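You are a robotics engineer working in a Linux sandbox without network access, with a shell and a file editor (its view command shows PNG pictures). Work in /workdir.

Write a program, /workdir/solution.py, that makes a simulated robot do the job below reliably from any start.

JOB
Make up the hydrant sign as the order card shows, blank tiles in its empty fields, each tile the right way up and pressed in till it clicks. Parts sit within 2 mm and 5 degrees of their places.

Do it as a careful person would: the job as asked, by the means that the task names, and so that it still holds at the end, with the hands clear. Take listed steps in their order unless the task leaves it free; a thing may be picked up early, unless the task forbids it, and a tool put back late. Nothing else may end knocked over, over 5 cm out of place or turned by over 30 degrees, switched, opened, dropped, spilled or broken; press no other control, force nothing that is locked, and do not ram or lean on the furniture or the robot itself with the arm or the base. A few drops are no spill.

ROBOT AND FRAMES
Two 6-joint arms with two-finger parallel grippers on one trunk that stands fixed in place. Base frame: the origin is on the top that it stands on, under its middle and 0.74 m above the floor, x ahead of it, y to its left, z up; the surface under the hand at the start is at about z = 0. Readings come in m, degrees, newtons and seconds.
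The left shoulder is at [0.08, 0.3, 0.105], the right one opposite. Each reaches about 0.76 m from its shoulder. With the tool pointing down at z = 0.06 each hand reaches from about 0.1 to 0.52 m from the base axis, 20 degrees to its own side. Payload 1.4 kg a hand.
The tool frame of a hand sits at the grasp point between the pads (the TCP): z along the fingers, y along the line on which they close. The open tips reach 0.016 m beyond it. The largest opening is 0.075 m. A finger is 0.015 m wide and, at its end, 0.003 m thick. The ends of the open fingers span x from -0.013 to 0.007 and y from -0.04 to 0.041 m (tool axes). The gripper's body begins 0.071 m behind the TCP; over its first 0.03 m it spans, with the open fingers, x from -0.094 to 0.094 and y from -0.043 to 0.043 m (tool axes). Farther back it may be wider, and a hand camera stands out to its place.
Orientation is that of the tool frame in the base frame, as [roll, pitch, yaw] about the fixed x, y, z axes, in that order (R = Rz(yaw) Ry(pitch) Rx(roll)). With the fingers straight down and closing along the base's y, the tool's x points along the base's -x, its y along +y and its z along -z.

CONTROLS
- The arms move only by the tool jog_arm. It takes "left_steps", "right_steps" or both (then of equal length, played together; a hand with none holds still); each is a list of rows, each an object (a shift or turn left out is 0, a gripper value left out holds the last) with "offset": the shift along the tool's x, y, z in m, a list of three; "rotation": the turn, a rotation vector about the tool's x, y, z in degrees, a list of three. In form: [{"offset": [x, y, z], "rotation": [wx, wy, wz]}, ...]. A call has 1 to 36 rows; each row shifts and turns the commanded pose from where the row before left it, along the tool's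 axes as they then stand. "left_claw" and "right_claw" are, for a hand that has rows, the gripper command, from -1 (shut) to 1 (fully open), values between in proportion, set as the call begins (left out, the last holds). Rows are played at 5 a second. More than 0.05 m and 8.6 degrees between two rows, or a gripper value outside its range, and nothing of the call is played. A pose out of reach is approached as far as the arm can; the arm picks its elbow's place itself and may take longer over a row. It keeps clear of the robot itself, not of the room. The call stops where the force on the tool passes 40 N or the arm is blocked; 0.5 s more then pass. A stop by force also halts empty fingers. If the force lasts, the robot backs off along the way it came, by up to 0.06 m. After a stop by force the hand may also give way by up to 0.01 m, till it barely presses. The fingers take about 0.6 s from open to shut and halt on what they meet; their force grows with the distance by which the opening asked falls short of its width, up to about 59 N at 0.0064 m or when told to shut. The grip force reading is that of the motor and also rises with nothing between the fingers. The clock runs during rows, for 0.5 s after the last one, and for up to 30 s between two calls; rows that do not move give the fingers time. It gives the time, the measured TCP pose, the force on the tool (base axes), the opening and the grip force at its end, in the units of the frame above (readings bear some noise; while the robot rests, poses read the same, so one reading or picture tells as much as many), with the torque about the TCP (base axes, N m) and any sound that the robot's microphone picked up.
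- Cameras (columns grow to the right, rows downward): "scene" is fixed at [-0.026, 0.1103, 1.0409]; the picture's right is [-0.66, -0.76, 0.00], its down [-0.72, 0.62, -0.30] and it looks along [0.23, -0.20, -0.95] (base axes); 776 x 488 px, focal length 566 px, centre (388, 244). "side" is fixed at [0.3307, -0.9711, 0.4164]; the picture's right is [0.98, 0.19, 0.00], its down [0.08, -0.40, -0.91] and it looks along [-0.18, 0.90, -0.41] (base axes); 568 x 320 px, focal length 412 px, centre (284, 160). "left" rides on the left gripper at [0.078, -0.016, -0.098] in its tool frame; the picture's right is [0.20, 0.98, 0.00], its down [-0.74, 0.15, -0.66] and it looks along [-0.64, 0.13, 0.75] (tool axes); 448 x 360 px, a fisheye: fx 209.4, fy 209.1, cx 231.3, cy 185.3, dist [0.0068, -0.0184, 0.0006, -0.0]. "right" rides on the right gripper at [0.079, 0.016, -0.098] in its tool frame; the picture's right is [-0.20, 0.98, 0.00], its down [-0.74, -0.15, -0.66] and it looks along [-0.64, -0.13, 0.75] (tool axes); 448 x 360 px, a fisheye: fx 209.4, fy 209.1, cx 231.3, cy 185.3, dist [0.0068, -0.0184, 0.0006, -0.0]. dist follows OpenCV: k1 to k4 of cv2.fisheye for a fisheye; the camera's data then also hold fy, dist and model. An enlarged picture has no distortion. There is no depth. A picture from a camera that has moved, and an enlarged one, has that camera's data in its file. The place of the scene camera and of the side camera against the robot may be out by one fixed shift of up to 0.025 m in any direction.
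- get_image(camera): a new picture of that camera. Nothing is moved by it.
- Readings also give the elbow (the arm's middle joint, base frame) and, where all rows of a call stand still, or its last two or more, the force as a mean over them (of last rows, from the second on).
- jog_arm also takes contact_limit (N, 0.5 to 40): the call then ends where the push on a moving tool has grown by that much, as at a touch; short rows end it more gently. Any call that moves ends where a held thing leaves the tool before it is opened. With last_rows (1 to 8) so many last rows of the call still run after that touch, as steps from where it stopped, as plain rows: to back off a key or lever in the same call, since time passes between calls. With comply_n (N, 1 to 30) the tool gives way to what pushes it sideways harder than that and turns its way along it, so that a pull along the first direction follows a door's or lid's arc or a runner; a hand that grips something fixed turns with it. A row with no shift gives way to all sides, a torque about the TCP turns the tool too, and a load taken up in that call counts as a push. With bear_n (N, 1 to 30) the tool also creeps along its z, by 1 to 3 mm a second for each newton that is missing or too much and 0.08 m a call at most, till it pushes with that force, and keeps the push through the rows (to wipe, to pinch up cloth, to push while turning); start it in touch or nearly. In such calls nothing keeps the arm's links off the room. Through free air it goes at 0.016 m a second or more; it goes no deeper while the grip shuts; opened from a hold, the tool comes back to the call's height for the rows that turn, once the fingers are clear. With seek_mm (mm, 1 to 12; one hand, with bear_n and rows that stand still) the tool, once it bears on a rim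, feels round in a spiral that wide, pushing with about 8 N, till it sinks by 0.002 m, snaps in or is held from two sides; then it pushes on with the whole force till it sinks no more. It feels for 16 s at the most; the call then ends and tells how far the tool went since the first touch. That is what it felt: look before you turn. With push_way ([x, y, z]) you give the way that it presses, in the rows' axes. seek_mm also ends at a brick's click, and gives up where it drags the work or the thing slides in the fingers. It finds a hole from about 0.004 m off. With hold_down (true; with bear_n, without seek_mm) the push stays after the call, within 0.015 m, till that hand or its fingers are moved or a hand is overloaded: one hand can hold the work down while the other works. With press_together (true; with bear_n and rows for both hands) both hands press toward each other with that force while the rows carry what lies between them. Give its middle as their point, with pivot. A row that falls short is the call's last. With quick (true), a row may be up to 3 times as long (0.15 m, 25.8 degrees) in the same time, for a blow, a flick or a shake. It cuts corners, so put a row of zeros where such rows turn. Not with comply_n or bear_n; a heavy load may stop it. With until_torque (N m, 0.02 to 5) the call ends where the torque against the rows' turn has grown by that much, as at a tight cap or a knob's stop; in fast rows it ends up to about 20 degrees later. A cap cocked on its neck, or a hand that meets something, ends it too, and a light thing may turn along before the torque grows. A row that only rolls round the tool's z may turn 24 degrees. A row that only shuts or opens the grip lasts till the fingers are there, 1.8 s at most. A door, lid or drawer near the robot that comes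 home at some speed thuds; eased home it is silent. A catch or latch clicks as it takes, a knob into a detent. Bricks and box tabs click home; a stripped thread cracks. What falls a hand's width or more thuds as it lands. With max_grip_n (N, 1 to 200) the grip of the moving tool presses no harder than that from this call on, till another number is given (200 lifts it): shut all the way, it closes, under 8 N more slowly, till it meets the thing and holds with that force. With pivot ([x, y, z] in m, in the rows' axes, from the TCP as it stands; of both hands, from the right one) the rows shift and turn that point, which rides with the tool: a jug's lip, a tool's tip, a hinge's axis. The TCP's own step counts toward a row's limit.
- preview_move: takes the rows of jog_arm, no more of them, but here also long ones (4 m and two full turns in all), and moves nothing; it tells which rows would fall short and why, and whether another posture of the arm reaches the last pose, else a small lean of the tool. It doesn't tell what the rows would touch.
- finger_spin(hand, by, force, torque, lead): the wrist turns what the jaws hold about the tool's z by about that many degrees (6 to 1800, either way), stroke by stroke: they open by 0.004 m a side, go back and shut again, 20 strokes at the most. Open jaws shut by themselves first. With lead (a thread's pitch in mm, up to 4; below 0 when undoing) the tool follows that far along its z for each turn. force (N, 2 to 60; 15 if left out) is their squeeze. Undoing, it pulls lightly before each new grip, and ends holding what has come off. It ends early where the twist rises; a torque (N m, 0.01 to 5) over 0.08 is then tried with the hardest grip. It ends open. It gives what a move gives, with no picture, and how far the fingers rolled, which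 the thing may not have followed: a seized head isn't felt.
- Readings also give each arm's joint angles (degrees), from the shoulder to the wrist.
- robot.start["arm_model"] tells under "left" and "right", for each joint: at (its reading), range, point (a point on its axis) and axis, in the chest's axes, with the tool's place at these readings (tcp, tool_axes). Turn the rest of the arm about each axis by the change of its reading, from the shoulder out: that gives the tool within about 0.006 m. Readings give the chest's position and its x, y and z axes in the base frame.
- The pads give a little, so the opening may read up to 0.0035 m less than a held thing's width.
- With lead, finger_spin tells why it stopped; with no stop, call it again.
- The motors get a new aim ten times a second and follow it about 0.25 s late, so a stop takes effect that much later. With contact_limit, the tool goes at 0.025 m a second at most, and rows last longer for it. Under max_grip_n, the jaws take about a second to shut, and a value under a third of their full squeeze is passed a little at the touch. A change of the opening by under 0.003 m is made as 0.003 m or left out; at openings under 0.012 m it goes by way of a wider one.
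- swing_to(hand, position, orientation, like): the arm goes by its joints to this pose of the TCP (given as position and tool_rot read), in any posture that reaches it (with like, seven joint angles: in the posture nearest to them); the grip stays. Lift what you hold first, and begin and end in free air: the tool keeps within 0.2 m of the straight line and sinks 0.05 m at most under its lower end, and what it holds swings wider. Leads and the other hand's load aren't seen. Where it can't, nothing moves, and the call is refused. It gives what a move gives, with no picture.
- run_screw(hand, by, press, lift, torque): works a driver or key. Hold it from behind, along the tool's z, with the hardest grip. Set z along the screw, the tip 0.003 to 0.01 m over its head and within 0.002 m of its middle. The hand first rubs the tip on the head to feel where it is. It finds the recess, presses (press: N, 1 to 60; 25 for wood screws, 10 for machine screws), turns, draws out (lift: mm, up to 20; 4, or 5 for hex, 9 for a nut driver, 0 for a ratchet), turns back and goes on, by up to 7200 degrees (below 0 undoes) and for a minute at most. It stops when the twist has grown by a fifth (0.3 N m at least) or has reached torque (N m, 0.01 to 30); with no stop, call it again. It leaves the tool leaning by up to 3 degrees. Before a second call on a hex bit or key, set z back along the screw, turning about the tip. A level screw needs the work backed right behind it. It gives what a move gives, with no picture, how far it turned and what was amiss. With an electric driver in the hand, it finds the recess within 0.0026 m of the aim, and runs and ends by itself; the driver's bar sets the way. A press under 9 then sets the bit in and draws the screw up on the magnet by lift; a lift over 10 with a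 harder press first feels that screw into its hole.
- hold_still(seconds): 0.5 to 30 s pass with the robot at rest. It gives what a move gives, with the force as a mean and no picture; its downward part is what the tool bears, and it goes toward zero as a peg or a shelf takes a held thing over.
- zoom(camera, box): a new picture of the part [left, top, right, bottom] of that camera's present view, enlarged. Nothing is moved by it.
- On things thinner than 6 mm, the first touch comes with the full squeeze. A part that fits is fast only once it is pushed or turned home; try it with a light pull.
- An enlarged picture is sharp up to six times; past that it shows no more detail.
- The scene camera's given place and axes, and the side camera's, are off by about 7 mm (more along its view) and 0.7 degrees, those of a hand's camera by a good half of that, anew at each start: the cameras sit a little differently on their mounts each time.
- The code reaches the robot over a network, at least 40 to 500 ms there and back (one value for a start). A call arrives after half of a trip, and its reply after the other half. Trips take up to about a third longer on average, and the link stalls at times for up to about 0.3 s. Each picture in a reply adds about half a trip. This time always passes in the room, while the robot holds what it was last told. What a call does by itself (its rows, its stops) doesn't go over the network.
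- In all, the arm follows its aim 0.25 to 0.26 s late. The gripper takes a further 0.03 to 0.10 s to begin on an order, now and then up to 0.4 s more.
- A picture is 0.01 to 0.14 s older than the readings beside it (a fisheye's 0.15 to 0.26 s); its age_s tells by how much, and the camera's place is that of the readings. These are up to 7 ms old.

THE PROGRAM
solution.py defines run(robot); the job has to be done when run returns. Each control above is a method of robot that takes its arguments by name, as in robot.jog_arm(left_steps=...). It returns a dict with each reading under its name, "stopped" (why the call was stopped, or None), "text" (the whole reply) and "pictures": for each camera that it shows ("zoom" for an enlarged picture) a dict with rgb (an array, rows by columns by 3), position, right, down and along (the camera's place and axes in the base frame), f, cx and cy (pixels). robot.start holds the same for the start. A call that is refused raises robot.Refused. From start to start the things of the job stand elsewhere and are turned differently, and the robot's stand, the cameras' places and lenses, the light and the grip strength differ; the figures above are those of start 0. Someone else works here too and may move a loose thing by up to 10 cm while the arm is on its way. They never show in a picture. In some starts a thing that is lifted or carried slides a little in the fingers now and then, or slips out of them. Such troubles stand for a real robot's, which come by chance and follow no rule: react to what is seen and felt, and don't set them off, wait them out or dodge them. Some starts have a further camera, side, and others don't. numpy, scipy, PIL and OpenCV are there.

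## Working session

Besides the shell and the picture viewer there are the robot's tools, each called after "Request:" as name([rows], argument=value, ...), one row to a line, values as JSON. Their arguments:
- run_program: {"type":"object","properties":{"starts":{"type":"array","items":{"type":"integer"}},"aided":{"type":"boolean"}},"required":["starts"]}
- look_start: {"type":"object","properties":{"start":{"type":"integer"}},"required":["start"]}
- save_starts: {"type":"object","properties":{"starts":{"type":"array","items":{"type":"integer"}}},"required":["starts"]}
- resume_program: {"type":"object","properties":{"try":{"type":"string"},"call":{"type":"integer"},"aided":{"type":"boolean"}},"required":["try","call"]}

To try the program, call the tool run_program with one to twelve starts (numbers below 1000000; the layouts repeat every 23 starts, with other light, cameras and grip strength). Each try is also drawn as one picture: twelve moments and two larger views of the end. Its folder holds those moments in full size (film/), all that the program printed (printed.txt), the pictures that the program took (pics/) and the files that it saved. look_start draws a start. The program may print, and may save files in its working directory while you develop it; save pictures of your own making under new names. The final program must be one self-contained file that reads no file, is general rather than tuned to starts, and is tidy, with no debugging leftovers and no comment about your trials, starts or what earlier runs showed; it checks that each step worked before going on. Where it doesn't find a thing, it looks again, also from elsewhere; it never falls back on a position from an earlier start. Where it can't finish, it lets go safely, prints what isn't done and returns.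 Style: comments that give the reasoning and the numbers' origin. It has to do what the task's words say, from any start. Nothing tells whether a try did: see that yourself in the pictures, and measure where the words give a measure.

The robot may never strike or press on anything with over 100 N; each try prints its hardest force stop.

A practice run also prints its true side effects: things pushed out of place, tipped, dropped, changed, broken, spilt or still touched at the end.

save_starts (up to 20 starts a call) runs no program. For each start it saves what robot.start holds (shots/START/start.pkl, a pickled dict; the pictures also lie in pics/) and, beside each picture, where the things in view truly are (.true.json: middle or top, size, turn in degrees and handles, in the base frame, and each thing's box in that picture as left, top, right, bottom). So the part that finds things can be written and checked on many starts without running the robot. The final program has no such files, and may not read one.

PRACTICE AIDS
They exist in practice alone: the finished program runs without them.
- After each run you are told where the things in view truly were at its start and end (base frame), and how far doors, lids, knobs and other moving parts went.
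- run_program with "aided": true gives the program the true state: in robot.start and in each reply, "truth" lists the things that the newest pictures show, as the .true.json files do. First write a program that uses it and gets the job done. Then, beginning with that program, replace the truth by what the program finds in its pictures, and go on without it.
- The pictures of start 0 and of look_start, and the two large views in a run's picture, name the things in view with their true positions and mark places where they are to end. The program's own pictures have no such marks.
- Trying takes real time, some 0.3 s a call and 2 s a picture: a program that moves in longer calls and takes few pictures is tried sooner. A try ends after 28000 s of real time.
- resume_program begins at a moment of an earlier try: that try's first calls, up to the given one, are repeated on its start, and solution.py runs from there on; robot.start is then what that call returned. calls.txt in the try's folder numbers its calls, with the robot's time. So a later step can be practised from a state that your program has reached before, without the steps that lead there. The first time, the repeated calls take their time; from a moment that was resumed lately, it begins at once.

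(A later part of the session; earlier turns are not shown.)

```bash
cd /workdir && cat src/20_vision.py
```

```text
# ---------------------------------------------------------------------------
# Pictures. A "view" is a thing's pose in the camera's frame.
# ---------------------------------------------------------------------------
class Picture:
    def __init__(self, data):
        self.rgb = np.asarray(data["rgb"])
        self.height, self.width = self.rgb.shape[:2]
        axes = np.array([data["right"], data["down"], data["along"]], float).T
        self.camera = pose(Rotation.from_matrix(axes).as_matrix(), 1000 * np.asarray(data["position"]))
        self.focal = np.array([data["f"], data.get("fy", data["f"])])
        self.centre = np.array([data["cx"], data["cy"]]) - 0.5  # array indices count pixel middles
        self.fisheye = data["dist"] if data.get("model") == "fisheye" else None
        self.grey = self.rgb[..., 1].astype(np.float32)  # in green, the red border is dark

    def pixels(self, view, points):
        seen = carry(view, points)
        if self.fisheye is None:
            return seen[..., :2] / np.maximum(seen[..., 2:], 1.0) * self.focal + self.centre
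        aside = np.maximum(np.hypot(seen[..., 0], seen[..., 1]), 1e-9)
        angle = np.arctan2(aside, seen[..., 2])
        bent = angle * np.polyval(np.r_[self.fisheye[::-1], 1], angle ** 2)
        return seen[..., :2] * (bent / aside)[..., None] * self.focal + self.centre

    def holds(self, pixels, margin=0):
        return ((pixels >= margin) & (pixels <= np.array([self.width, self.height]) - 1 - margin)).all(-1)

    def box_round(self, view, points):
        """The zoom box that takes in these points."""
        pixels = self.pixels(view, points)
        corners = np.clip(np.r_[pixels.min(0), pixels.max(0)], 0, [self.width, self.height] * 2)
        return corners.astype(int).tolist()

    def on_plane(self, view, pixels):
        """Where the rays of an undistorted picture meet the plane z = 0 of a view."""
        rays = np.c_[(np.reshape(pixels, (-1, 2)) - self.centre) / self.focal, np.ones(len(pixels))] @ view[:3, :3]
        eye = inverse(view)[:3, 3]
        return eye - rays * eye[2] / np.minimum(rays[:, 2:], -1e-3)

    def flatten(self, view, size, scale, image=None):
        """The plane z = 0 of a view as seen from straight above, and the part that is in the picture."""
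        x, y = ((np.arange(round(side * scale)) + 0.5) / scale - side / 2 for side in size)
        x, y = np.meshgrid(x, -y)
        pixels = self.pixels(view, np.dstack([x, y, 0 * x])).astype(np.float32)
        flat = cv2.remap(self.grey if image is None else image, pixels[..., 0], pixels[..., 1],
                         cv2.INTER_LINEAR, borderMode=cv2.BORDER_REPLICATE)
        return flat, self.holds(pixels)

    def redness(self):
        red, green, blue = np.moveaxis(self.rgb.astype(np.float32), -1, 0)
        return (red - np.maximum(green, blue)) / (red + 20)

    def cover(self, bodies, grow=3):
        """A mask of what convex bodies, each (view, corners), hide."""
        mask = np.zeros(self.grey.shape, np.uint8)
        for view, corners in bodies:
            if carry(view, corners)[:, 2].min() > 5:
                cv2.fillConvexPoly(mask, cv2.convexHull(self.pixels(view, corners).round().astype(np.int32)), 1)
        return cv2.dilate(mask, np.ones((2 * grow + 1,) * 2, np.uint8))


def edge(start, end, bright, signed=1, count=None):
    """Samples of a straight edge, one every 2 mm unless counted, and 1.5 mm short of the corners.

    Each is a place, the edge's direction, the way to its brighter side, and whether that side is known.
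    """
    length = norm(end - start)
    along = (end - start) / length
    places = start + np.outer(np.linspace(1.5, length - 1.5, count or max(2, int(length / 2))), along)
    return np.c_[places, np.tile(np.r_[along, bright, signed], (len(places), 1))]


def outline(x, y, size, bright=1):
    """The edges of a flat rectangle that is brighter outside (1) or inside (-1)."""
    corners = box_corners(size)[:4] + (x, y, 0)
    outward = np.array([(0, 1, 0), (1, 0, 0), (0, -1, 0), (-1, 0, 0)])
    return np.vstack([edge(corners[i], corners[(i + 1) % 4], bright * outward[i]) for i in range(4)])


def measure_edges(picture, view, edges, reach, hidden):
    """Look for each edge sample up to `reach` pixels to its sides: pixel, normal, steepness, in view."""
    places = edges[:, :3]
    pixels = picture.pixels(view, places)
    along = picture.pixels(view, places + 0.1 * edges[:, 3:6]) - pixels
    along /= np.linalg.norm(along, axis=1, keepdims=True) + 1e-12
    normal = along[:, ::-1] * (-1, 1)
    normal *= np.sign(((picture.pixels(view, places + 0.1 * edges[:, 6:9]) - pixels) * normal).sum(1))[:, None]
    offsets = np.arange(-reach - 2, reach + 2.1, 0.5)
    line = pixels[:, None] + offsets[:, None] * normal[:, None]
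    profile = np.mean([cv2.remap(picture.grey, (line + k * along[:, None]).astype(np.float32), None,
                                 cv2.INTER_LINEAR, borderMode=cv2.BORDER_REPLICATE) for k in range(-2, 3)], axis=0)
    slope = 2 * gaussian_filter1d(profile, 1.6, axis=1, order=1, mode="nearest")
    slope = np.where(edges[:, 9:] > 0, slope, np.abs(slope))
    peaks = (slope[:, 4:-4] >= slope[:, 3:-5]) & (slope[:, 4:-4] >= slope[:, 5:-3])
    nearness = 1 - 0.5 * (offsets[4:-4] / reach) ** 2
    best = (slope[:, 4:-4] * peaks * nearness).argmax(1)
    rows = np.arange(len(best))
    before, peak, after = (slope[rows, best + k] for k in (3, 4, 5))
    between = np.clip(0.25 * (before - after) / np.minimum(before - 2 * peak + after, -1e-6), -0.5, 0.5)
    visible = picture.holds(pixels, 3)
    if hidden is not None:
        column, row = pixels[visible].round().astype(int).T
        visible[visible] = hidden[row, column] == 0
    found = pixels + normal * (offsets[best + 4] + between)[:, None]
    return found, normal, peak * peaks[rows, best] * visible, visible


def fit_edges(picture, view, edges_from, reaches, doubt, hidden=None, faintest=4.0):
    """Move a view till the thing's edges lie on those of the picture.

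    `edges_from` gives the edges that show from an eye's place, `doubt` how far the first guess may be
    out along and about the thing's axes. Returns the view and the share of the edges that agree.
    """
    guess, stiffness = view, 1 / np.square(doubt)
    for reach in reaches:
        edges = edges_from(inverse(view)[:3, 3])
        found, normal, steepness, visible = measure_edges(picture, view, edges, reach, hidden)
        use = steepness > faintest
        if use.sum() < 12:
            return view, 0.0

        def misses(trial):
            return ((picture.pixels(trial, edges[use, :3]) - found[use]) * normal[use]).sum(1)

        for spread in np.array([3, 2, 1, 1]) * max(0.4, reach / 5):  # far misses count less and less
            miss = misses(view)
            slopes = np.array([misses(view @ twist(0.01 * unit)) - miss for unit in np.eye(6)]).T / 0.01
            weight = 1 / (1 + (miss / spread) ** 2)
            pull = slopes.T @ (weight * miss) + stiffness * untwist(inverse(guess) @ view)
            view = view @ twist(-np.linalg.solve(slopes.T * weight @ slopes + np.diag(stiffness), pull))
    return view, (np.abs(misses(view)) < 0.4 * reaches[-1]).sum() / visible.sum()


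# ---------------------------------------------------------------------------
# The sign
# ---------------------------------------------------------------------------
BAR, STEM = (0, 25.0, (201.8, 5.8)), (0, -3.9, (5.8, 52.0))
_T_EDGES = np.vstack([outline(*BAR), outline(*STEM)])
PRINT_EDGES = np.vstack([outline(0, 0, WHITE, -1),
                         _T_EDGES[(np.abs(_T_EDGES[:, 0]) > 5) | (np.abs(_T_EDGES[:, 1] - 22) > 2)]])
RIMS = [outline(x, y, np.add(size, PLAY)) for x, y, size in FIELDS]


def sign_edges(filled=()):
    """The print's edges, and those rims of the empty recesses whose walls face away from the eye."""
    rims = np.vstack([PRINT_EDGES[:0]] + [rim for field, rim in enumerate(RIMS) if field not in filled])
    return lambda eye: np.vstack([PRINT_EDGES, rims[((eye - rims[:, :3]) * rims[:, 6:9]).sum(1) > 0]])


def draw_sign(scale, margin=0):
    """The empty sign on the table: its brightness and its redness."""
    half = np.array(SIGN) / 2 + margin
    drawing = np.full((round(2 * half[1] * scale), round(2 * half[0] * scale), 2), (0.45, 0), np.float32)
    patches = [((0, 0, SIGN), (0.25, 1)), ((0, 0, WHITE), (1, 0)), (BAR, (0.2, 0)), (STEM, (0.2, 0))]
    for (x, y, size), shade in patches + [(field, (0.55, 0)) for field in FIELDS]:
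        (left, top), (right, bottom) = (np.round((half + (x, -y) + k * np.array(size)) * scale).astype(int)
                                        for k in (-0.5, 0.5))
        drawing[top:bottom, left:right] = shade
    return drawing


def framed_fields(picture):
    """The white fields inside whole red frames, as views that put the T's bar above the middle."""
    red = cv2.morphologyEx((picture.redness() > 0.25).astype(np.uint8), cv2.MORPH_CLOSE, np.ones((3, 3)))
    contours, family = cv2.findContours(red, cv2.RETR_CCOMP, cv2.CHAIN_APPROX_NONE)
    lens = np.c_[np.r_[np.diag(picture.focal), [[0, 0]]], np.r_[picture.centre, 1]]
    views = []
    for index, contour in enumerate(contours):
        if family[0, index, 3] < 0 or cv2.contourArea(contour) < 1500:
            continue
        hull = cv2.convexHull(contour, clockwise=False)
        quad = cv2.approxPolyDP(hull, 0.03 * cv2.arcLength(hull, True), True)[:, 0].astype(float)
        if len(quad) != 4:
            continue
        fits = []
        for first in range(4):
            _, turn, place = cv2.solvePnP(box_corners(WHITE)[:4], np.roll(quad, first, 0), lens, None,
                                          flags=cv2.SOLVEPNP_SQPNP)
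            fits.append(fit_edges(picture, pose(cv2.Rodrigues(turn)[0], place.ravel()), lambda eye: PRINT_EDGES,
                                  (5, 3, 2), np.full(6, 100.0)))
        view, agreement = max(fits, key=lambda fit: fit[1])
        if agreement > 0.8:
            views.append(view)
    return views


def search_sign(picture, guesses):
    """The view of the empty sign, from guesses that may each be 60 mm out along the table."""
    scale, reach = 0.5, 60
    drawing = cv2.GaussianBlur(draw_sign(scale, reach), (0, 0), 0.7)
    image = np.dstack([picture.grey / np.percentile(picture.grey, 90), np.clip(2 * picture.redness(), 0, 1)])
    matches = []
    for view in guesses:
        flat, inside = picture.flatten(view, SIGN, scale, image.astype(np.float32))
        scores = cv2.matchTemplate(drawing, flat, cv2.TM_CCOEFF_NORMED, mask=inside.astype(np.uint8))
        _, score, _, (column, row) = cv2.minMaxLoc(np.nan_to_num(scores, posinf=0, neginf=0))
        matches.append((score, view @ shift(reach - column / scale, row / scale - reach)))
    matches.sort(key=lambda match: -match[0])
    return max((fit_edges(picture, view, sign_edges(), (10, 6, 6, 3, 2), np.full(6, 100.0))
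                for _, view in matches[:4]), key=lambda fit: fit[1])


# ---------------------------------------------------------------------------
# The tiles
# ---------------------------------------------------------------------------
ALONG_TABLE = np.array([10, 10, 0.02, 0.02, 0.02, 10])
ON_TABLE = np.array([10, 10, 3, 0.1, 0.1, 10])
INK_SCALE = 2  # pixels a mm in the pictures of what is printed on a field or a tile


def tile_edges(size, on_table=True, blur=0.0):
    """A tile's outline from an eye's place, and the creases between its top and the sides that show.

    Only against the dark table is it known which side of the outline is the brighter one. A side that
    shows narrower than `blur` mm makes one edge, not two. Long and short edges get as many samples:
    light and shade shift an edge as a whole, so its length makes it no surer.
    """
    corners = box_corners(size)
    outward, up = np.array([(0, 1, 0), (1, 0, 0), (0, -1, 0), (-1, 0, 0)]), np.array([0, 0, 1])

    def edges_from(eye):
        def rounded(start, end, faces, outer=True, count=24):
            """An edge where it shows: a little inside the line in which its two faces would meet."""
            out = np.cross(end - start, eye - start) if outer else faces
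            out = out * np.sign(out @ faces) / norm(out)
            inset = ROUNDING * (out @ faces - 1) * out
            return edge(start - inset, end - inset, -out, on_table and outer, count)

        facing = [((eye - corners[i]) @ outward[i]) / norm(eye) for i in range(4)]
        edges = []
        for i, j in ((0, 1), (1, 2), (2, 3), (3, 0)):
            if facing[i] < 0:
                edges.append(rounded(corners[i], corners[j], outward[i] + up))
            elif facing[i] * THICK < blur:
                edges.append(rounded(*(corners[[i, j]] - up * THICK / 2), outward[i]))
            elif facing[i] > 0.15:  # in between, neither the one edge nor the two are exact
                edges.append(rounded(corners[i], corners[j], outward[i] + up, outer=False))
                edges.append(rounded(corners[i + 4], corners[j + 4], outward[i] - up))
            if facing[i] * facing[j] < 0 and max(facing[i], facing[j]) > 0.3:
                edges.append(rounded(corners[j], corners[j + 4], outward[i] + outward[j], count=8))
        return np.vstack(edges)
    return edges_from


def fit_tile(picture, guess, size, doubt, hidden, on_table=True):
    """Fit a lying tile: first along the table, then in height and tilt as well.

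    An edge can latch on to its neighbour, so a poor fit is tried again from nearer and farther.
    """
    pixel, blur = norm(guess[:3, 3]) / picture.focal[0], 3.5
    edges, fits = tile_edges(size, on_table, blur * pixel), []
    farther = guess[:3, 3] @ guess[:3, :3] / norm(guess[:3, 3]) * 2 * doubt[2]
    for aside in (0 * farther, farther, -farther):
        view = guess @ shift(*aside)
        for reaches, freedom in (((3.0,), ALONG_TABLE), ((3.0, 2.0, 1.5), doubt)):
            view, agreement = fit_edges(picture, view, edges, np.maximum(np.divide(reaches, pixel), blur), freedom, hidden)
        fits.append((view, agreement))
        if agreement > 0.9:
            break
    return max(fits, key=lambda fit: fit[1])


def read_ink(picture, view, size):
    """How dark a face is, from 0 (paper) to 1 (black), short of its rim."""
    face, _ = picture.flatten(view, np.subtract(size, 3), INK_SCALE)
    return np.clip((0.8 - face / max(np.percentile(face, 80), 1)) / 0.45, 0, 1)


def ink_distance(wanted, seen):
    """From 0 (the same print) to 1 (nothing shared), whatever small shift lies between the two.

    In a blurred picture thin strokes come out pale, so either print may be half as dark as the other.
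    """
    wanted, seen = (cv2.GaussianBlur(ink, (0, 0), 0.6 * INK_SCALE) for ink in (wanted, seen))
    wanted *= np.clip(norm(seen) / (norm(wanted) + 1e-6), 0.5, 2)
    room = 3 * INK_SCALE
    shared = cv2.matchTemplate(np.pad(wanted, room), seen, cv2.TM_CCORR).max()
    total = (wanted ** 2).sum() + (seen ** 2).sum()
    return float((total - 2 * shared) / (total + 2 * INK_SCALE ** 2))  # 2 mm2 of ink are only a speck


def ink_rise(picture, view, size):
    """How far the middle between a print's top and foot lies above the middle of its tile."""
    face, _ = picture.flatten(view, np.subtract(size, 4), 20)
    rows = np.flatnonzero((face < 0.55 * np.percentile(face, 80)).sum(1) > 20)
    return (len(face) - 1 - rows[0] - rows[-1]) / 40 if len(rows) else 0.0


class Tile:
    def __init__(self, place, size, ink, agreement):
        self.place, self.size, self.ink, self.agreement = place, size, ink, agreement
        self.visited = False  # whether a hand has come to look at it
        self.doubts = 0  # how often that was in vain
        self.rise = 0.0  # known only from close by

    def distance(self, other):
        return norm(self.place[:2, 3] - other.place[:2, 3])

    def turn(self):
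        """Take the other end for its top."""
        self.place, self.ink, self.rise = self.place @ HALF_TURN, self.ink[::-1, ::-1].copy(), -self.rise


def find_tiles(picture, world, middle, extent, hidden, close=False):
    """The tiles that lie flat within a rectangle of the table; `world` is the view of the sign.

    Only from close by does a tile's size tell its height, and may a finger hide some of it.
    """
    scale = 0.5
    ground = level(*middle[:2], TABLE + THICK)
    flat, inside = picture.flatten(world @ ground, extent, 1)
    inside &= picture.flatten(world @ ground, extent, 1, hidden)[0] == 0
    if inside.sum() < 3000:
        return []
    # Tiles are about 1.7 times as bright as the table; opening wipes out all that is as small as they.
    table = cv2.morphologyEx(cv2.medianBlur(flat.astype(np.uint8), 15), cv2.MORPH_CLOSE, np.ones((9, 9)))
    table = np.maximum(cv2.morphologyEx(table, cv2.MORPH_OPEN, np.ones((55, 55))), 0.8 * np.median(flat[inside]))
    bright = binary_fill_holes((flat > 1.33 * table) & inside).astype(np.float32)
    bright = cv2.resize(bright, None, fx=scale, fy=scale, interpolation=cv2.INTER_AREA)
    eye = inverse(world @ ground)[:3, 3]
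    foot = eye[:2] * THICK / eye[2]  # the foot shows beside the top, on the eye's side
    shapes, scores = [], []
    for size in (WIDE, NARROW, NUMBER):
        for yaw in range(0, 180, 6):
            top = carry(level(0, 0, 0, yaw), box_corners(size)[:4])[:, :2]
            face, whole = (cv2.fillConvexPoly(np.zeros((160, 160), np.uint8), cv2.convexHull(
                (corners * (2, -2) + 79.5).round().astype(np.int32)), 1) for corners in (top, np.r_[top, top + foot]))
            ring = cv2.dilate(whole, cv2.getStructuringElement(cv2.MORPH_ELLIPSE, (17, 17))) - whole
            kernel = cv2.resize(face / face.sum() - ring / ring.sum(), (40, 40), interpolation=cv2.INTER_AREA)
            shapes.append((size, yaw))
            scores.append(cv2.filter2D(bright, -1, 16 * kernel, borderType=cv2.BORDER_CONSTANT))
    shape, score = np.argmax(scores, axis=0), np.max(scores, axis=0)
    tiles = []
    while score.max() > 0.5:
        row, column = np.unravel_index(score.argmax(), score.shape)
        size, yaw = shapes[shape[row, column]]
        cv2.circle(score, (int(column), int(row)), round(15 * scale), 0, -1)
        guess = ground @ level(column / scale - extent[0] / 2, extent[1] / 2 - row / scale, 0, yaw)
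        corners = carry(guess, box_corners(np.add(size, 8)))
        pixels = picture.pixels(world, corners).astype(int)
        if (not picture.holds(pixels).all() or rectangle_distance(corners - ground[:3, 3], extent).max() > 0
                or not close and hidden[pixels[:, 1], pixels[:, 0]].any()):
            continue  # cut by a border, a wide tile looks like a narrow one
        view, agreement = fit_tile(picture, world @ guess, size, ON_TABLE if close else ALONG_TABLE, hidden)
        place = inverse(world) @ view
        if agreement > 0.7 and all(rectangle_distance((inverse(tile.place) @ place)[:3, 3], tile.size) > 3 for tile in tiles):
            tiles.append(Tile(place, size, read_ink(picture, view, size), agreement))
    return tiles


def resting(x, y, yaw, size, heights):
    """The pose of a tile that lies on uneven ground: its middle is as low as that allows."""
    under = np.array(list(product(*(np.linspace(1.5 - side / 2, side / 2 - 1.5, int(side)) for side in size), [0])))
    ground = heights(carry(level(x, y, 0, yaw), under))
    *slopes, height = linprog((0, 0, 1), -(under + (0, 0, 1)), -ground, bounds=[(-0.8, 0.8)] * 2 + [(None, None)]).x
    tilt = turn_by(np.degrees(np.arctan((slopes[1], -slopes[0], 0))))
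    return level(x, y, height + THICK / tilt[2, 2], yaw) @ pose(tilt)


def find_stray(before, picture, world, size, heights):
    """A tile that has come to lie on the holder since an earlier picture, and how much of its outline is new."""
    scale, extent, ground = 1.5, np.add(HOLDER, 80), shift(z=THICK)
    old, new = (cv2.GaussianBlur(np.log(shot.flatten(world @ ground, extent, scale)[0] + 20), (0, 0), 1.0)
                for shot in (before, picture))
    slopes = [np.dstack(np.gradient(image))[..., ::-1] * (scale, -scale) for image in (new, new - old)]
    corners, scores = box_corners(size)[:4], []
    for yaw in range(0, 180, 4):
        turn, score = level(0, 0, 0, yaw), 0
        ends = (carry(turn, corners)[:, :2] * (scale, -scale) + 50).round().astype(int).tolist()
        for axis in (0, 1):
            kernel = np.zeros((101, 101), np.float32)
            for side in (1 - axis, 3 - axis):
                cv2.line(kernel, ends[side], ends[(side + 1) % 4], 1)
            # White on white, an outline steps by some 3 % a mm; more than that is no further proof.
            fresh = np.clip(np.minimum(*(np.abs(slope @ turn[:2, axis]) for slope in slopes)) / 0.03 - 0.2, 0, 1)
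            score = score + cv2.filter2D(fresh.astype(np.float32), -1, kernel / kernel.sum() / 2, borderType=cv2.BORDER_CONSTANT)
        scores.append(score)
    margin = round(25 * scale)  # farther out, a tile lies on the table
    scores = np.array(scores)[:, margin:-margin, margin:-margin]
    step, row, column = np.unravel_index(scores.argmax(), scores.shape)
    place = ground @ level((column + margin + 0.5) / scale - extent[0] / 2, extent[1] / 2 - (row + margin + 0.5) / scale, 0, 4 * step)
    eye = inverse(world)[:3, 3]
    for last in (False, False, True):
        # Its height follows from what lies under it, and its place from where that height meets the ray.
        height = resting(*place[:2, 3], yaw_of(place), size, heights)[2, 3]
        x, y, _ = eye + (place[:3, 3] - eye) * (height - eye[2]) / (place[2, 3] - eye[2])
        place = resting(x, y, yaw_of(place), size, heights)
        if not last:
            place = inverse(world) @ fit_tile(picture, world @ place, size, ALONG_TABLE, None, False)[0]
    return Tile(place, size, read_ink(picture, world @ place, size), float(scores.max()))
```

```bash
cd /workdir && cat src/30_arm.py
```

```text
# ---------------------------------------------------------------------------
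# The arms
# ---------------------------------------------------------------------------
class Trouble(Exception):
    """A step did not work out."""


def finger_points(opening, side):
    """The outer shape of a finger as (x, thickness, height over its tip), from pictures of its side."""
    shape = np.array([(7, 3, 0), (0, 3, 0), (-8, 3, 0), (7, 0, 0), (-8, 0, 0), (-12, 4, 4), (-17, 6, 10), (7, 11, 25),
                      (-28, 10, 22), (-52, 20, 40), (-94, 28, 50), (7, 30, 60), (-45, 30, 60), (-94, 30, 90)], float)
    return np.c_[shape[:, 0], side * (opening / 2 + shape[:, 1]), TIPS - shape[:, 2]]


def find_tip_corners(picture, brightest, mount, shade):
    """The pixels of the open fingers' front corners; `brightest` shows them dark on a light ground."""
    view, corners, half = inverse(mount), [], 32
    for corner in TIP_CORNERS:
        here, beside, beyond = picture.pixels(view, corner + np.array([(0, 0, 0), (0, 1, 0), (0, 0, 1)]))
        out = (beside - here)[::-1] * (-1, 1) / norm(beside - here)
        out *= np.sign(out @ (beyond - here))
        patch = cv2.getRectSubPix(brightest, (2 * half + 1,) * 2, tuple(here))
        patch = cv2.resize(patch, None, fx=5, fy=5, interpolation=cv2.INTER_CUBIC)
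        dark = patch < np.interp(shade, (0, 1), np.percentile(patch, (3, 70)))
        _, labels, stats, _ = cv2.connectedComponentsWithStats(dark.astype(np.uint8))
        finger = np.argwhere(labels == 1 + stats[1:, cv2.CC_STAT_AREA].argmax())[:, ::-1]
        finger = (finger - 2) / 5 - half
        reach = finger @ out
        end = finger[reach > reach.max() - 1.5].mean(0)
        corners.append(here + end + out * (reach.max() - end @ out))
    return np.array(corners)


def row_between(start, end):
    step = untwist(inverse(start) @ end)
    return {"offset": (step[:3] / 1000).tolist(), "rotation": step[3:].tolist()}


class Arm:
    """One arm. Poses are those of the true tool in the sign's frame, angles are the motors' readings."""

    TURNING = [0, 1, 3, 4, 5, 6]  # the third of the seven joints in the readings is fixed
    TABLE_BOX = [90, 5, 370, 230]  # of the hand's camera: as much as can be enlarged without great distortion
    WIDE_BOX = [130, 30, 330, 200]  # the fingertips and all below the camera
    SIGN_BOX = [100, 25, 360, 255]  # enough of the sign's print to fix its distance, over any field
    NEAR_BOX = [160, 105, 300, 245]  # what is between the fingers, and 40 mm round it

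    def __init__(self, robot, name):
        self.robot, self.name, self.reply = robot, name, robot.start
        model = robot.start["arm_model"][name]
        chest = pose(np.array(robot.start["chest axes"]).T, 1000 * np.array(robot.start["chest position"]))
        self.at, self.limits = (np.array(model[key])[self.TURNING] for key in ("at", "range"))
        self.points = carry(chest, 1000 * np.array(model["point"])[self.TURNING])
        axes = np.array(model["axis"])[self.TURNING] @ chest[:3, :3].T
        self.axes = axes / np.linalg.norm(axes, axis=1, keepdims=True)
        self.home = chest @ pose(Rotation.from_matrix(np.array(model["tool_axes"]).T).as_matrix(),
                                 1000 * np.array(model["tcp"]))
        self.lens = Picture(robot.start["pictures"][name])
        self.given_mount = self.mount = inverse(self.read_pose()) @ self.lens.camera
        self.offsets = np.zeros(6)  # true angles less readings
        self.sign = np.eye(4)  # the sign in the base frame, as this arm finds it
        self.sightings, self.tips = [], None
        self.aim = self.angles()
        self.lags = 0.6 * np.array([-STICTION, STICTION])  # how far each joint trails, going down and going up
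        self.heard = ""

    # -- kinematics --
    def chain(self, angles):
        """The tool in the base frame, and each joint's axis and a point on it."""
        T, axes, points = np.eye(4), [], []
        for axis, point, change in zip(self.axes, self.points, angles - self.at):
            axes.append(T[:3, :3] @ axis)
            points.append(carry(T, point))
            turn = turn_by(axis * change)
            T = T @ pose(turn, point - turn @ point)
        return T @ self.home, np.array(axes), np.array(points)

    def converge(self, goal, angles):
        """The angles near the given ones that put the model's tool on a pose in the base frame."""
        lever = 200.0  # weighs turns against shifts
        for _ in range(25):
            T, axes, points = self.chain(angles)
            miss = np.r_[goal[:3, 3] - T[:3, 3], lever * np.radians(turn_of(goal @ inverse(T)))]
            if norm(miss) < 0.01:
                return angles
            rates = np.c_[np.cross(axes, T[:3, 3] - points), lever * axes]
            step = np.degrees(np.linalg.solve(rates @ rates.T + 10 * np.eye(6), rates @ miss))
            angles = angles + step * min(1, 25 / np.abs(step).max())
        return None

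    def solve(self, tool, margin=2.0):
        """The readings for a tool pose, or None if a joint would be within `margin` of its end."""
        goal = self.sign @ tool
        wrist = carry(goal, (-44, 0, 0)) - self.points[0]  # the roll axis runs 44 mm beside the fingers
        angles = np.array([self.axes[0, 2] * np.degrees(np.arctan2(wrist[1], wrist[0])), 10, 100, 70, 90, 0])
        T, axes, _ = self.chain(angles)
        angles[5] = turn_of(goal @ inverse(T)) @ axes[5]
        angles = self.converge(goal, angles)
        if angles is None:
            return None
        angles = (angles - self.offsets + 180) % 360 - 180
        inside = (angles >= self.limits[:, 0] + margin) & (angles <= self.limits[:, 1] - margin)
        return angles if inside.all() and angles[2] > 20 else None  # a stretched elbow cannot steer

    def reach(self, tool):
        """The readings for a tool pose. Far out the wrist does not bend enough, so there the fingers point a little outward."""
        axis = np.cross(self.outward(tool, 1)[:3, 3] - tool[:3, 3], (0, 0, 1))
        for lean in range(13):
            angles = self.solve(pose(turn_by(lean * axis) @ tool[:3, :3], tool[:3, 3]), margin=0.5)
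            if angles is not None:
                return angles
        raise Trouble(f"a move leaves the reach of the {self.name} arm")

    def tool(self, angles=None):
        return inverse(self.sign) @ self.chain((self.angles() if angles is None else angles) + self.offsets)[0]

    def foot(self):
        """Where the arm stands."""
        return carry(inverse(self.sign), self.points[0])

    def outward(self, tool, by):
        """A tool pose moved away from the arm's foot."""
        way = (tool[:3, 3] - self.foot()) * (1, 1, 0)
        return pose(place=by * way / norm(way)) @ tool

    def radius(self, tool):
        return norm((tool[:3, 3] - self.foot())[:2])

    def lifted(self, tool, by=None):
        """A tool pose so much higher, or else high enough to travel.

        Beside the arm's foot it also lies farther out, or the rising hand would meet the shoulder. That
        begins only at a tile's height: a finger that passes a tile aslant rolls it over.
        """
        by = max(TRAVEL + TIPS - tool[2, 3], 0) if by is None else by
        return self.outward(shift(z=by) @ tool, 0.6 * max(by - THICK, 0) if self.radius(tool) < CRAMPED else 0)

    def leaning(self, angles, force, point):
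        """How far beyond `angles` the soft joints must aim to push with a force (N) at a point."""
        _, axes, points = self.chain(angles + self.offsets)
        torques = np.cross(axes, carry(self.sign, point) - points) @ (self.sign[:3, :3] @ force) / 1000
        return np.degrees(torques / STIFFNESS)

    # -- readings --
    def read_pose(self):
        turn = Rotation.from_euler("xyz", self.reply[self.name + "_tool_rot"], degrees=True).as_matrix()
        return pose(turn, 1000 * np.array(self.reply[self.name + "_position"]))

    def angles(self, read=None):
        """The joint readings, refined by the pose's reading, which has more digits."""
        coarse = np.array(self.reply[self.name + "_joint angles"])[self.TURNING]
        fine = self.converge(self.read_pose() if read is None else read, coarse)
        return coarse if fine is None else fine

    def opening(self):
        return 1000 * self.reply[self.name + "_width"]

    def force(self):
        reading = self.reply.get(self.name + "_mean force", self.reply[self.name + "_wrist_force"])
        return np.array(reading) @ self.sign[:3, :3]

    # -- moves --
    def swing(self, angles):
        """A move by the joints. Unlike rows it names its end outright, so it also clears their drift."""
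        T = self.chain(angles)[0]
        try:
            self.reply = self.robot.swing_to(
                hand=self.name, position=(T[:3, 3] / 1000).tolist(), like=np.insert(angles, 2, 0).tolist(),
                orientation=Rotation.from_matrix(T[:3, :3]).as_euler("xyz", degrees=True).tolist())
        except self.robot.Refused as refusal:
            raise Trouble(f"the {self.name} arm cannot swing there: {refusal}") from refusal
        self.aim = np.array(angles, float)

    def rows(self, path):
        """The rows along a list of angles, split where a step is longer than a row may be."""
        rows, before = [], self.aim
        for angles in path:
            step = untwist(inverse(self.chain(before)[0]) @ self.chain(angles)[0])
            count = int(max(norm(step[:3]) / 40, norm(step[3:]) / 8)) + 1
            poses = [self.chain(part)[0] for part in np.linspace(before, angles, count + 1)]
            rows += [row_between(start, end) for start, end in zip(poses, poses[1:])]
            before = angles
        return rows

    def play(self, path, opening=None):
        """Aim at each of the angles in turn, a fifth of a second each."""
        rows = self.rows(path)
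        claw = {} if opening is None else {self.name + "_claw": float(np.clip(2 * opening / OPENING - 1, -1, 1))}
        for first in range(0, len(rows), 36):
            self.reply = self.robot.jog_arm(**{self.name + "_steps": rows[first:first + 36]}, **claw)
            self.heard += str(self.reply.get("heard") or "")
            if self.reply["stopped"] or "out of reach" in self.reply["text"]:
                dbg('SHORT', self.reply["text"][:400])  #DBG
                self.aim = self.angles()
                with suppress(Trouble):  # close to its body the robot refuses every swing
                    self.swing(self.aim)
                return False
        self.aim = np.array(path[-1], float)
        return True

    def allows(self, way, descent):
        """Whether the robot would play a way and a descent to the end; it alone knows where the arm meets its body."""
        poses = [self.chain(angles)[0] for angles in [self.aim] + way[::-(len(way) // 30 + 1)][::-1] + descent]
        rows = [row_between(start, end) for start, end in zip(poses, poses[1:])]
        return "fall short" not in self.robot.preview_move(**{self.name + "_steps": rows})["text"]

    def wait(self, rows, opening=None):
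        self.play([self.aim] * rows, opening)

    def creep(self, goal, opening=None):
        """Go to a posture close by, each joint aiming beyond it by as much as its friction holds it back."""
        now = self.angles()
        move, joints = goal - now, np.arange(6)
        way = (move > 0).astype(int)
        lag = self.lags[way, joints] * (np.abs(move) > 0.08)
        count = int(np.clip(np.abs(move)[:3].max() / 0.4, 2, 12))
        if not self.play(list(np.linspace(now, goal, count + 1)[1:] + lag) + [goal + lag] * 2, opening):
            raise Trouble(f"the {self.name} arm was stopped short of its aim")
        trailing = np.clip(self.aim - self.angles(), -1.5 * STICTION, 1.5 * STICTION)
        self.lags[way, joints] += 0.4 * (trailing - lag) * (np.abs(move) > 0.5)
        dbg('creep', now, 'move', goal - now, 'used', lag, 'lag', self.aim - self.angles(), 'miss', untwist(inverse(self.tool(goal)) @ self.tool()))  #DBG

    def straight(self, start, end, step):
        """The angles along a straight line between two tool poses, `step` mm apart."""
        count = int(norm(end[:3, 3] - start[:3, 3]) / step) + 1
        turn, path = turn_of(end @ inverse(start)), []
        for share in np.arange(1, count + 1) / count:
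            place = start[:3, 3] + share * (end[:3, 3] - start[:3, 3])
            path.append(self.reach(pose(turn_by(share * turn) @ start[:3, :3], place)))
        return path

    # -- the hand's camera --
    def look(self, box):
        """An enlarged picture, the readings it was taken at, and the view of the sign that these predict."""
        picture = Picture(self.robot.zoom(camera=self.name, box=box)["pictures"]["zoom"])
        angles = self.angles(picture.camera @ inverse(self.given_mount))
        return picture, angles, inverse(self.tool(angles) @ self.mount)

    def fingers(self):
        """The fingers' ends, their roots and the racks between them, as bodies that hide things in the camera's picture."""
        bodies = [np.array(list(product((-94, 4), (-45, 45), (-60, -75))))]
        for side, part in product((-1, 1), (slice(0, 9), slice(7, 14))):
            outer = finger_points(self.opening(), side)[part]
            bodies.append(np.r_[outer, outer * (1, 0, 1) + (0, side * self.opening() / 2, 0)])
        return [(inverse(self.mount), corners) for corners in bodies]

    def calibrate(self):
        """Fit the joints' offsets, the camera's mount and the sign's place to all that was seen of them."""
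        def unpack(values):
            return np.r_[0, values[:5]], self.given_mount @ twist(values[5:11]), level(*values[11:])

        def misses(values):
            offsets, mount, sign = unpack(values)
            # The usual sizes of the errors, from the robot's description, keep unseen ones near zero.
            terms = [values[:11] / (1, 1, 4, 1.5, 1, 4, 4, 4, 0.4, 0.4, 0.4), [(values[13] - SIGN_HEIGHT) / 5]]
            for angles, view in self.sightings:
                by_joints, by_sight = self.chain(angles + offsets)[0], sign @ inverse(mount @ view)
                terms.append(untwist(inverse(by_sight) @ by_joints) / (0.6, 0.6, 0.6, 0.15, 0.15, 0.15))
            if self.tips is not None:
                picture, pixels = self.tips
                terms.append((picture.pixels(inverse(mount), TIP_CORNERS) - pixels).ravel() / 0.15)
            return np.concatenate(terms)

        start = np.r_[self.offsets[1:], untwist(inverse(self.given_mount) @ self.mount), self.sign[:3, 3], yaw_of(self.sign)]
        fit = least_squares(misses, start, diff_step=1e-4, x_scale=1.0, jac=lambda values: np.array(
            [misses(values + 0.01 * unit) - misses(values) for unit in np.eye(len(values))]).T / 0.01, max_nfev=12)
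        self.offsets, self.mount, self.sign = unpack(fit.x)
        dbg(self.name, 'cal', fit.x, 'rms', np.sqrt(np.mean(fit.fun ** 2)))  #DBG
```

```bash
cd /workdir && cat src/50_handle.py
```

```text
    # -- taking a tile --
    def behold(self, arm, tile, grip):
        """Bring the hand over a tile and renew what is known of it. Returns its place as this arm finds it."""
        self.travel(arm, arm.reach(arm.lifted(tile.place @ grip.tool)), grip.opening)
        arm.wait(1)
        picture, _, world = arm.look([140, 60, 320, 240])
        hidden = picture.cover(arm.fingers() + self.standing(world), 4)
        found = find_tiles(picture, world, tile.place[:2, 3], (160, 160), hidden, True)
        overlay('tiles', picture, *[(world @ t.place, tile_edges(t.size)) for t in found])  #DBG
        seen, tile.visited = min(found, key=tile.distance, default=None), True
        if seen is None or tile.distance(seen) > ASTRAY:
            tile.doubts += 1
            raise Trouble("a tile is not where it was seen")
        if abs(yaw_of(inverse(tile.place) @ seen.place)) > 90:
            seen.turn()
        dbg('seen', seen.agreement, untwist(inverse(tile.place) @ seen.place), seen.size, 'rise', ink_rise(picture, world @ seen.place, seen.size))  #DBG
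        covered = picture.flatten(world @ seen.place, np.subtract(seen.size, 3), INK_SCALE, hidden)[0] > 0
        tile.ink = np.where(covered, tile.ink if seen.size == tile.size else 0, seen.ink)  # a fingertip is no print
        # Up to 10 mm are this arm's own error, which the tile's neighbours share.
        if seen.size != tile.size or tile.distance(seen) > 10 or abs(yaw_of(inverse(tile.place) @ seen.place)) > 5:
            tile.size, tile.place = seen.size, level(*seen.place[:2, 3], TABLE + THICK, yaw_of(seen.place))
        elif grip.plain and not covered.any():  # the camera is then as far from the tile's top as from its foot
            tile.rise = ink_rise(picture, world @ seen.place, tile.size)
        return seen.place

    def settle(self, arm, tile, place, grip):
        """Lower the open fingers beside a tile on the table. Returns its pose in the tool's frame."""
        bias = 0.0
        for _ in range(10):
            # Small moves stick and jump, so each try is a whole descent.
            arm.play([arm.reach(arm.lifted(place @ grip.tool, POISED))] * 2)
            arm.creep(arm.reach(shift(z=bias) @ place @ grip.tool))
            picture, _, world = arm.look(arm.NEAR_BOX)
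            view, agreement = fit_tile(picture, world @ place, tile.size, ON_TABLE, picture.cover(arm.fingers(), 4))
            overlay('near', picture, (view, tile_edges(tile.size)))  #DBG
            dbg('nearmoved', untwist(inverse(world @ place) @ view))  #DBG
            if agreement < 0.7 or norm(view[:3, 3] - (world @ place)[:3, 3]) > 10:
                raise Trouble("a tile has gone from under the hand")
            place, held = inverse(world) @ view, arm.mount @ view
            off = untwist(inverse(grip.tool @ held))
            dbg('near', bias, agreement, 'place', untwist(place), 'off', off)  #DBG
            if np.abs(off[:2]).max() < 2.5 and abs(off[2]) < grip.leeway and np.abs(off[3:5]).max() < 2:
                return held
            bias = np.clip(bias - 0.3 * off[2], -2, 2)
        raise Trouble("the fingers do not settle beside a tile")

    def take(self, arm, tile, held, grip):
        """Grip the tile between the fingers and lift it."""
        arm.wait(4, 0)
        self.loose = [other for other in self.loose if other is not tile]
        # The fingers square the tile up between them; along them it stays as it lay.
        self.carried = tile, twist(untwist(held @ grip.tool) * (1, 0, 1, 0, 1, 0)) @ inverse(grip.squaring @ grip.tool), grip
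        self.last = tile
        path = arm.straight(arm.tool(), arm.lifted(arm.tool()), 8)
        arm.play(path + path[-1:])
        self.check_hold(arm)

    def check_grip(self, arm, picture, over_table=False):
        """See how the tile sits in the hand. Returns its pose in the tool's frame."""
        tile, held, grip = self.carried
        edges = tile_edges(tile.size, over_table)
        doubt = np.array([0.5, 0.2, 0.5, 0.3, 1, 0.3] if over_table else [0.2, 0.1, 0.2, 0.2, 0.5, 0.2])
        hidden, fits = picture.cover(arm.fingers(), 7 if over_table else 4), []
        for slid in (0, -1.5, 1.5, -3, 3):
            fits.append(fit_edges(picture, inverse(arm.mount) @ held @ shift(slid), edges,
                                  (8, 5, 3, 2) if over_table else (5, 3, 2), doubt, hidden))
            if fits[-1][1] > (0.6 if over_table else 0.35):  # over the sign it is white on white
                break
        view, agreement = max(fits, key=lambda fit: fit[1])
        moved = untwist(inverse(held) @ arm.mount @ view)
        dbg('held', agreement, arm.opening(), untwist(POINT_DOWN @ arm.mount @ view), 'moved', moved)  #DBG
        overlay('held', picture, (view, edges))  #DBG
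        if over_table or norm(moved[:3]) > 0.7 or norm(moved[3:]) > 2:
            self.carried = tile, arm.mount @ view, grip
        off = untwist(inverse(grip.tool @ self.carried[1]))
        if agreement < 0.35 or abs(off[0]) > 4 or not -2.5 < off[2] < 2 or norm(off[3:]) > 6:
            raise Trouble("a tile has shifted in the fingers")
        return self.carried[1]

    def holding(self, arm):
        """The pads give by about a millimetre."""
        return self.carried is not None and self.carried[2].width - 3.5 < arm.opening() < self.carried[2].widest + 1.5

    def check_hold(self, arm):
        if not self.holding(arm):
            raise Trouble("a tile has slipped from the fingers")

    def let_go(self, arm):
        """Open the fingers a little, with no strain left in the arm to drag the tile, and rise."""
        arm.play([arm.angles()] * 2)
        arm.wait(2, arm.opening() + 9)
        self.carried = None
        arm.creep(arm.reach(arm.lifted(arm.tool(), 12)))

    def put(self, arm, place):
        """Lay the carried tile down at a place that lies about below it."""
        tile, held, _ = self.carried
        tool = place @ inverse(held)
        self.check_hold(arm)
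        low = arm.reach(shift(z=-2) @ tool)
        arm.play(arm.straight(arm.tool(), tool, 4) + [low + arm.leaning(low, np.array([0, 0, -4.0]), place[:3, 3])] * 3)
        lies = arm.tool() @ held
        dbg('put', untwist(inverse(place) @ lies), arm.force())  #DBG
        tile.place = level(*lies[:2, 3], TABLE + THICK, yaw_of(lies))
        self.let_go(arm)
        self.loose.append(tile)

    def bring(self, arm, place):
        """Carry the tile over a place."""
        self.travel(arm, arm.reach(arm.lifted(place @ inverse(self.carried[1]))))

    # -- setting a tile in its field --
    def locate(self, arm):
        """The tool's true pose over the sign, what turns true poses into the arm's own, and the picture."""
        picture, angles, world = arm.look(arm.SIGN_BOX)
        bodies = [(inverse(arm.mount) @ self.carried[1], box_corners(self.carried[0].size))] if self.carried else []
        fits = []
        for x, y in product((0, -3, 3), repeat=2):  # under load the hand is up to 4 mm from where the motors tell
            view = world @ shift(x, y)
            tiles = [(view @ seat(field), box_corners(np.add(FIELDS[field][2], 2), 1, -PROUD)) for field in self.filled]
            hidden = picture.cover(arm.fingers() + bodies + tiles, 4)
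            # The motors tell the tilt well. Left free at first, it would let far rims latch on to their neighbours.
            for reaches, tilt in (((9, 5), 0.02), ((3, 2, 2), 0.5)):
                view, agreement = fit_edges(picture, view, sign_edges(self.filled), reaches, np.repeat((10, tilt), 3), hidden)
            fits.append((view, agreement))
            if agreement > 0.95:
                break
        view, agreement = max(fits, key=lambda fit: fit[1])
        overlay('locate', picture, (view, sign_edges(self.filled)))  #DBG
        tool = inverse(arm.mount @ view)
        dbg('locate', agreement, len(fits), untwist(inverse(tool) @ arm.tool(angles)), 'F', arm.force())  #DBG
        if agreement <= 0.8:
            raise Trouble("the hand's camera does not make out the sign")
        return tool, arm.tool(angles) @ inverse(tool), picture

    def insert(self, arm, field, turn):
        """Dip the carried tile's corner into its recess, slide it into the recess's corner, and level it."""
        upright = level(0, 0, 0, turn)
        held, drift = self.check_grip(arm, arm.look(arm.NEAR_BOX)[0], True) @ upright, np.eye(4)
        ways = self.corners_for(arm, field, (self.carried[2].yaw + turn) % 360)

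        def aim(place, push=(0, 0), down=0.0):
            angles = arm.reach(drift @ place @ inverse(held))
            return angles + arm.leaning(angles, np.r_[way * push, -down], carry(drift @ place, (0, 0, -THICK)))

        self.bring(arm, tipped(field, ways[0], BACK, 0) @ upright)
        for way, down in zip(cycle(ways), (5, 5, 7, 7)):
            for _ in range(4):
                self.check_hold(arm)
                arm.creep(aim(tipped(field, way, BACK, -7)))
                tool, drift, picture = self.locate(arm)
                held = self.check_grip(arm, picture) @ upright
                off = untwist(inverse(tipped(field, way, BACK, -7)) @ tool @ held)
                dbg('hover', off)  #DBG
                if np.abs(off[:2]).max() < 2:
                    break
            path = [aim(tipped(field, way, BACK, min(depth, 2)), down=min(down, (depth + 7) / 2)) for depth in range(-5, 10, 2)]
            path += [aim(tipped(field, way, (BACK, 0), 2), (0, push), down) for push in (2, 4, 6, 6)]
            path += [aim(tipped(field, way, 0, 2), push, down) for push in ((2, 5), (4, 3), (6, 1), (6, 1), (4, 4), (1, 6), (1, 6))]
            path += [aim(tipped(field, way, 0, 2 + share, 1 - share), (2, 2), down + 2 * share) for share in (0.25, 0.5, 0.75, 1, 1)]
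            # A tile that is in its recess stays there when it is pushed back.
            path += [aim(tipped(field, way, 0, 3, 0), -push, down) for push in (1, 3, 4, 4)]
            arm.play(path)
            off = untwist(inverse(seat(field)) @ self.locate(arm)[0] @ held)
            dbg('flat', field, off)  #DBG
            if np.abs(off[:2]).max() < 2.2 and off[2] < 2.8 and self.holding(arm):
                self.let_go(arm)
                return drift
            arm.play([arm.angles()] + [arm.reach(arm.lifted(arm.tool(), 12))] * 2)
        raise Trouble("a tile does not go into its recess")

    def press(self, arm, field, drift):
        """Press a tile home with the tips of the shut fingers, harder by steps till it snaps."""
        x, y, _ = FIELDS[field]
        yaw = 180 * round(yaw_of(arm.tool()) / 180)

        def aim(tips, down=0.0):
            tool = drift @ pointing_down(x, y, tips, yaw)
            angles = arm.reach(tool)
            return angles + arm.leaning(angles, np.array([0, 0, -down]), carry(tool, (0, 0, TIPS)))

        self.filled.add(field)
        arm.play([aim(PROUD + 10)] * 3 + [aim(PROUD + 7), aim(PROUD + 4, 1), aim(PROUD + 2, 3)] + [aim(PROUD + 1, 4)] * 2, 0)
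        tips = carry(self.locate(arm)[0], (0, 0, TIPS)) - (x, y, PROUD)
        dbg('touch', tips)  #DBG
        if tips[2] > 3:
            self.filled.remove(field)
            raise Trouble("a tile lies on the rim of its recess")
        for down in (12, 20, 26, 32, 38, 44, 50, 56):
            if "snap" in arm.heard or not arm.play([aim(PROUD, down - 3)] + [aim(PROUD, down)] * 2):
                break
            dbg('press', down, arm.force())  #DBG
        arm.play([aim(PROUD, down / 2), aim(PROUD), aim(PROUD + 10), aim(TRAVEL), aim(TRAVEL)])
        if "snap" not in arm.heard:
            self.filled.remove(field)
            raise Trouble("a tile does not snap in")
```

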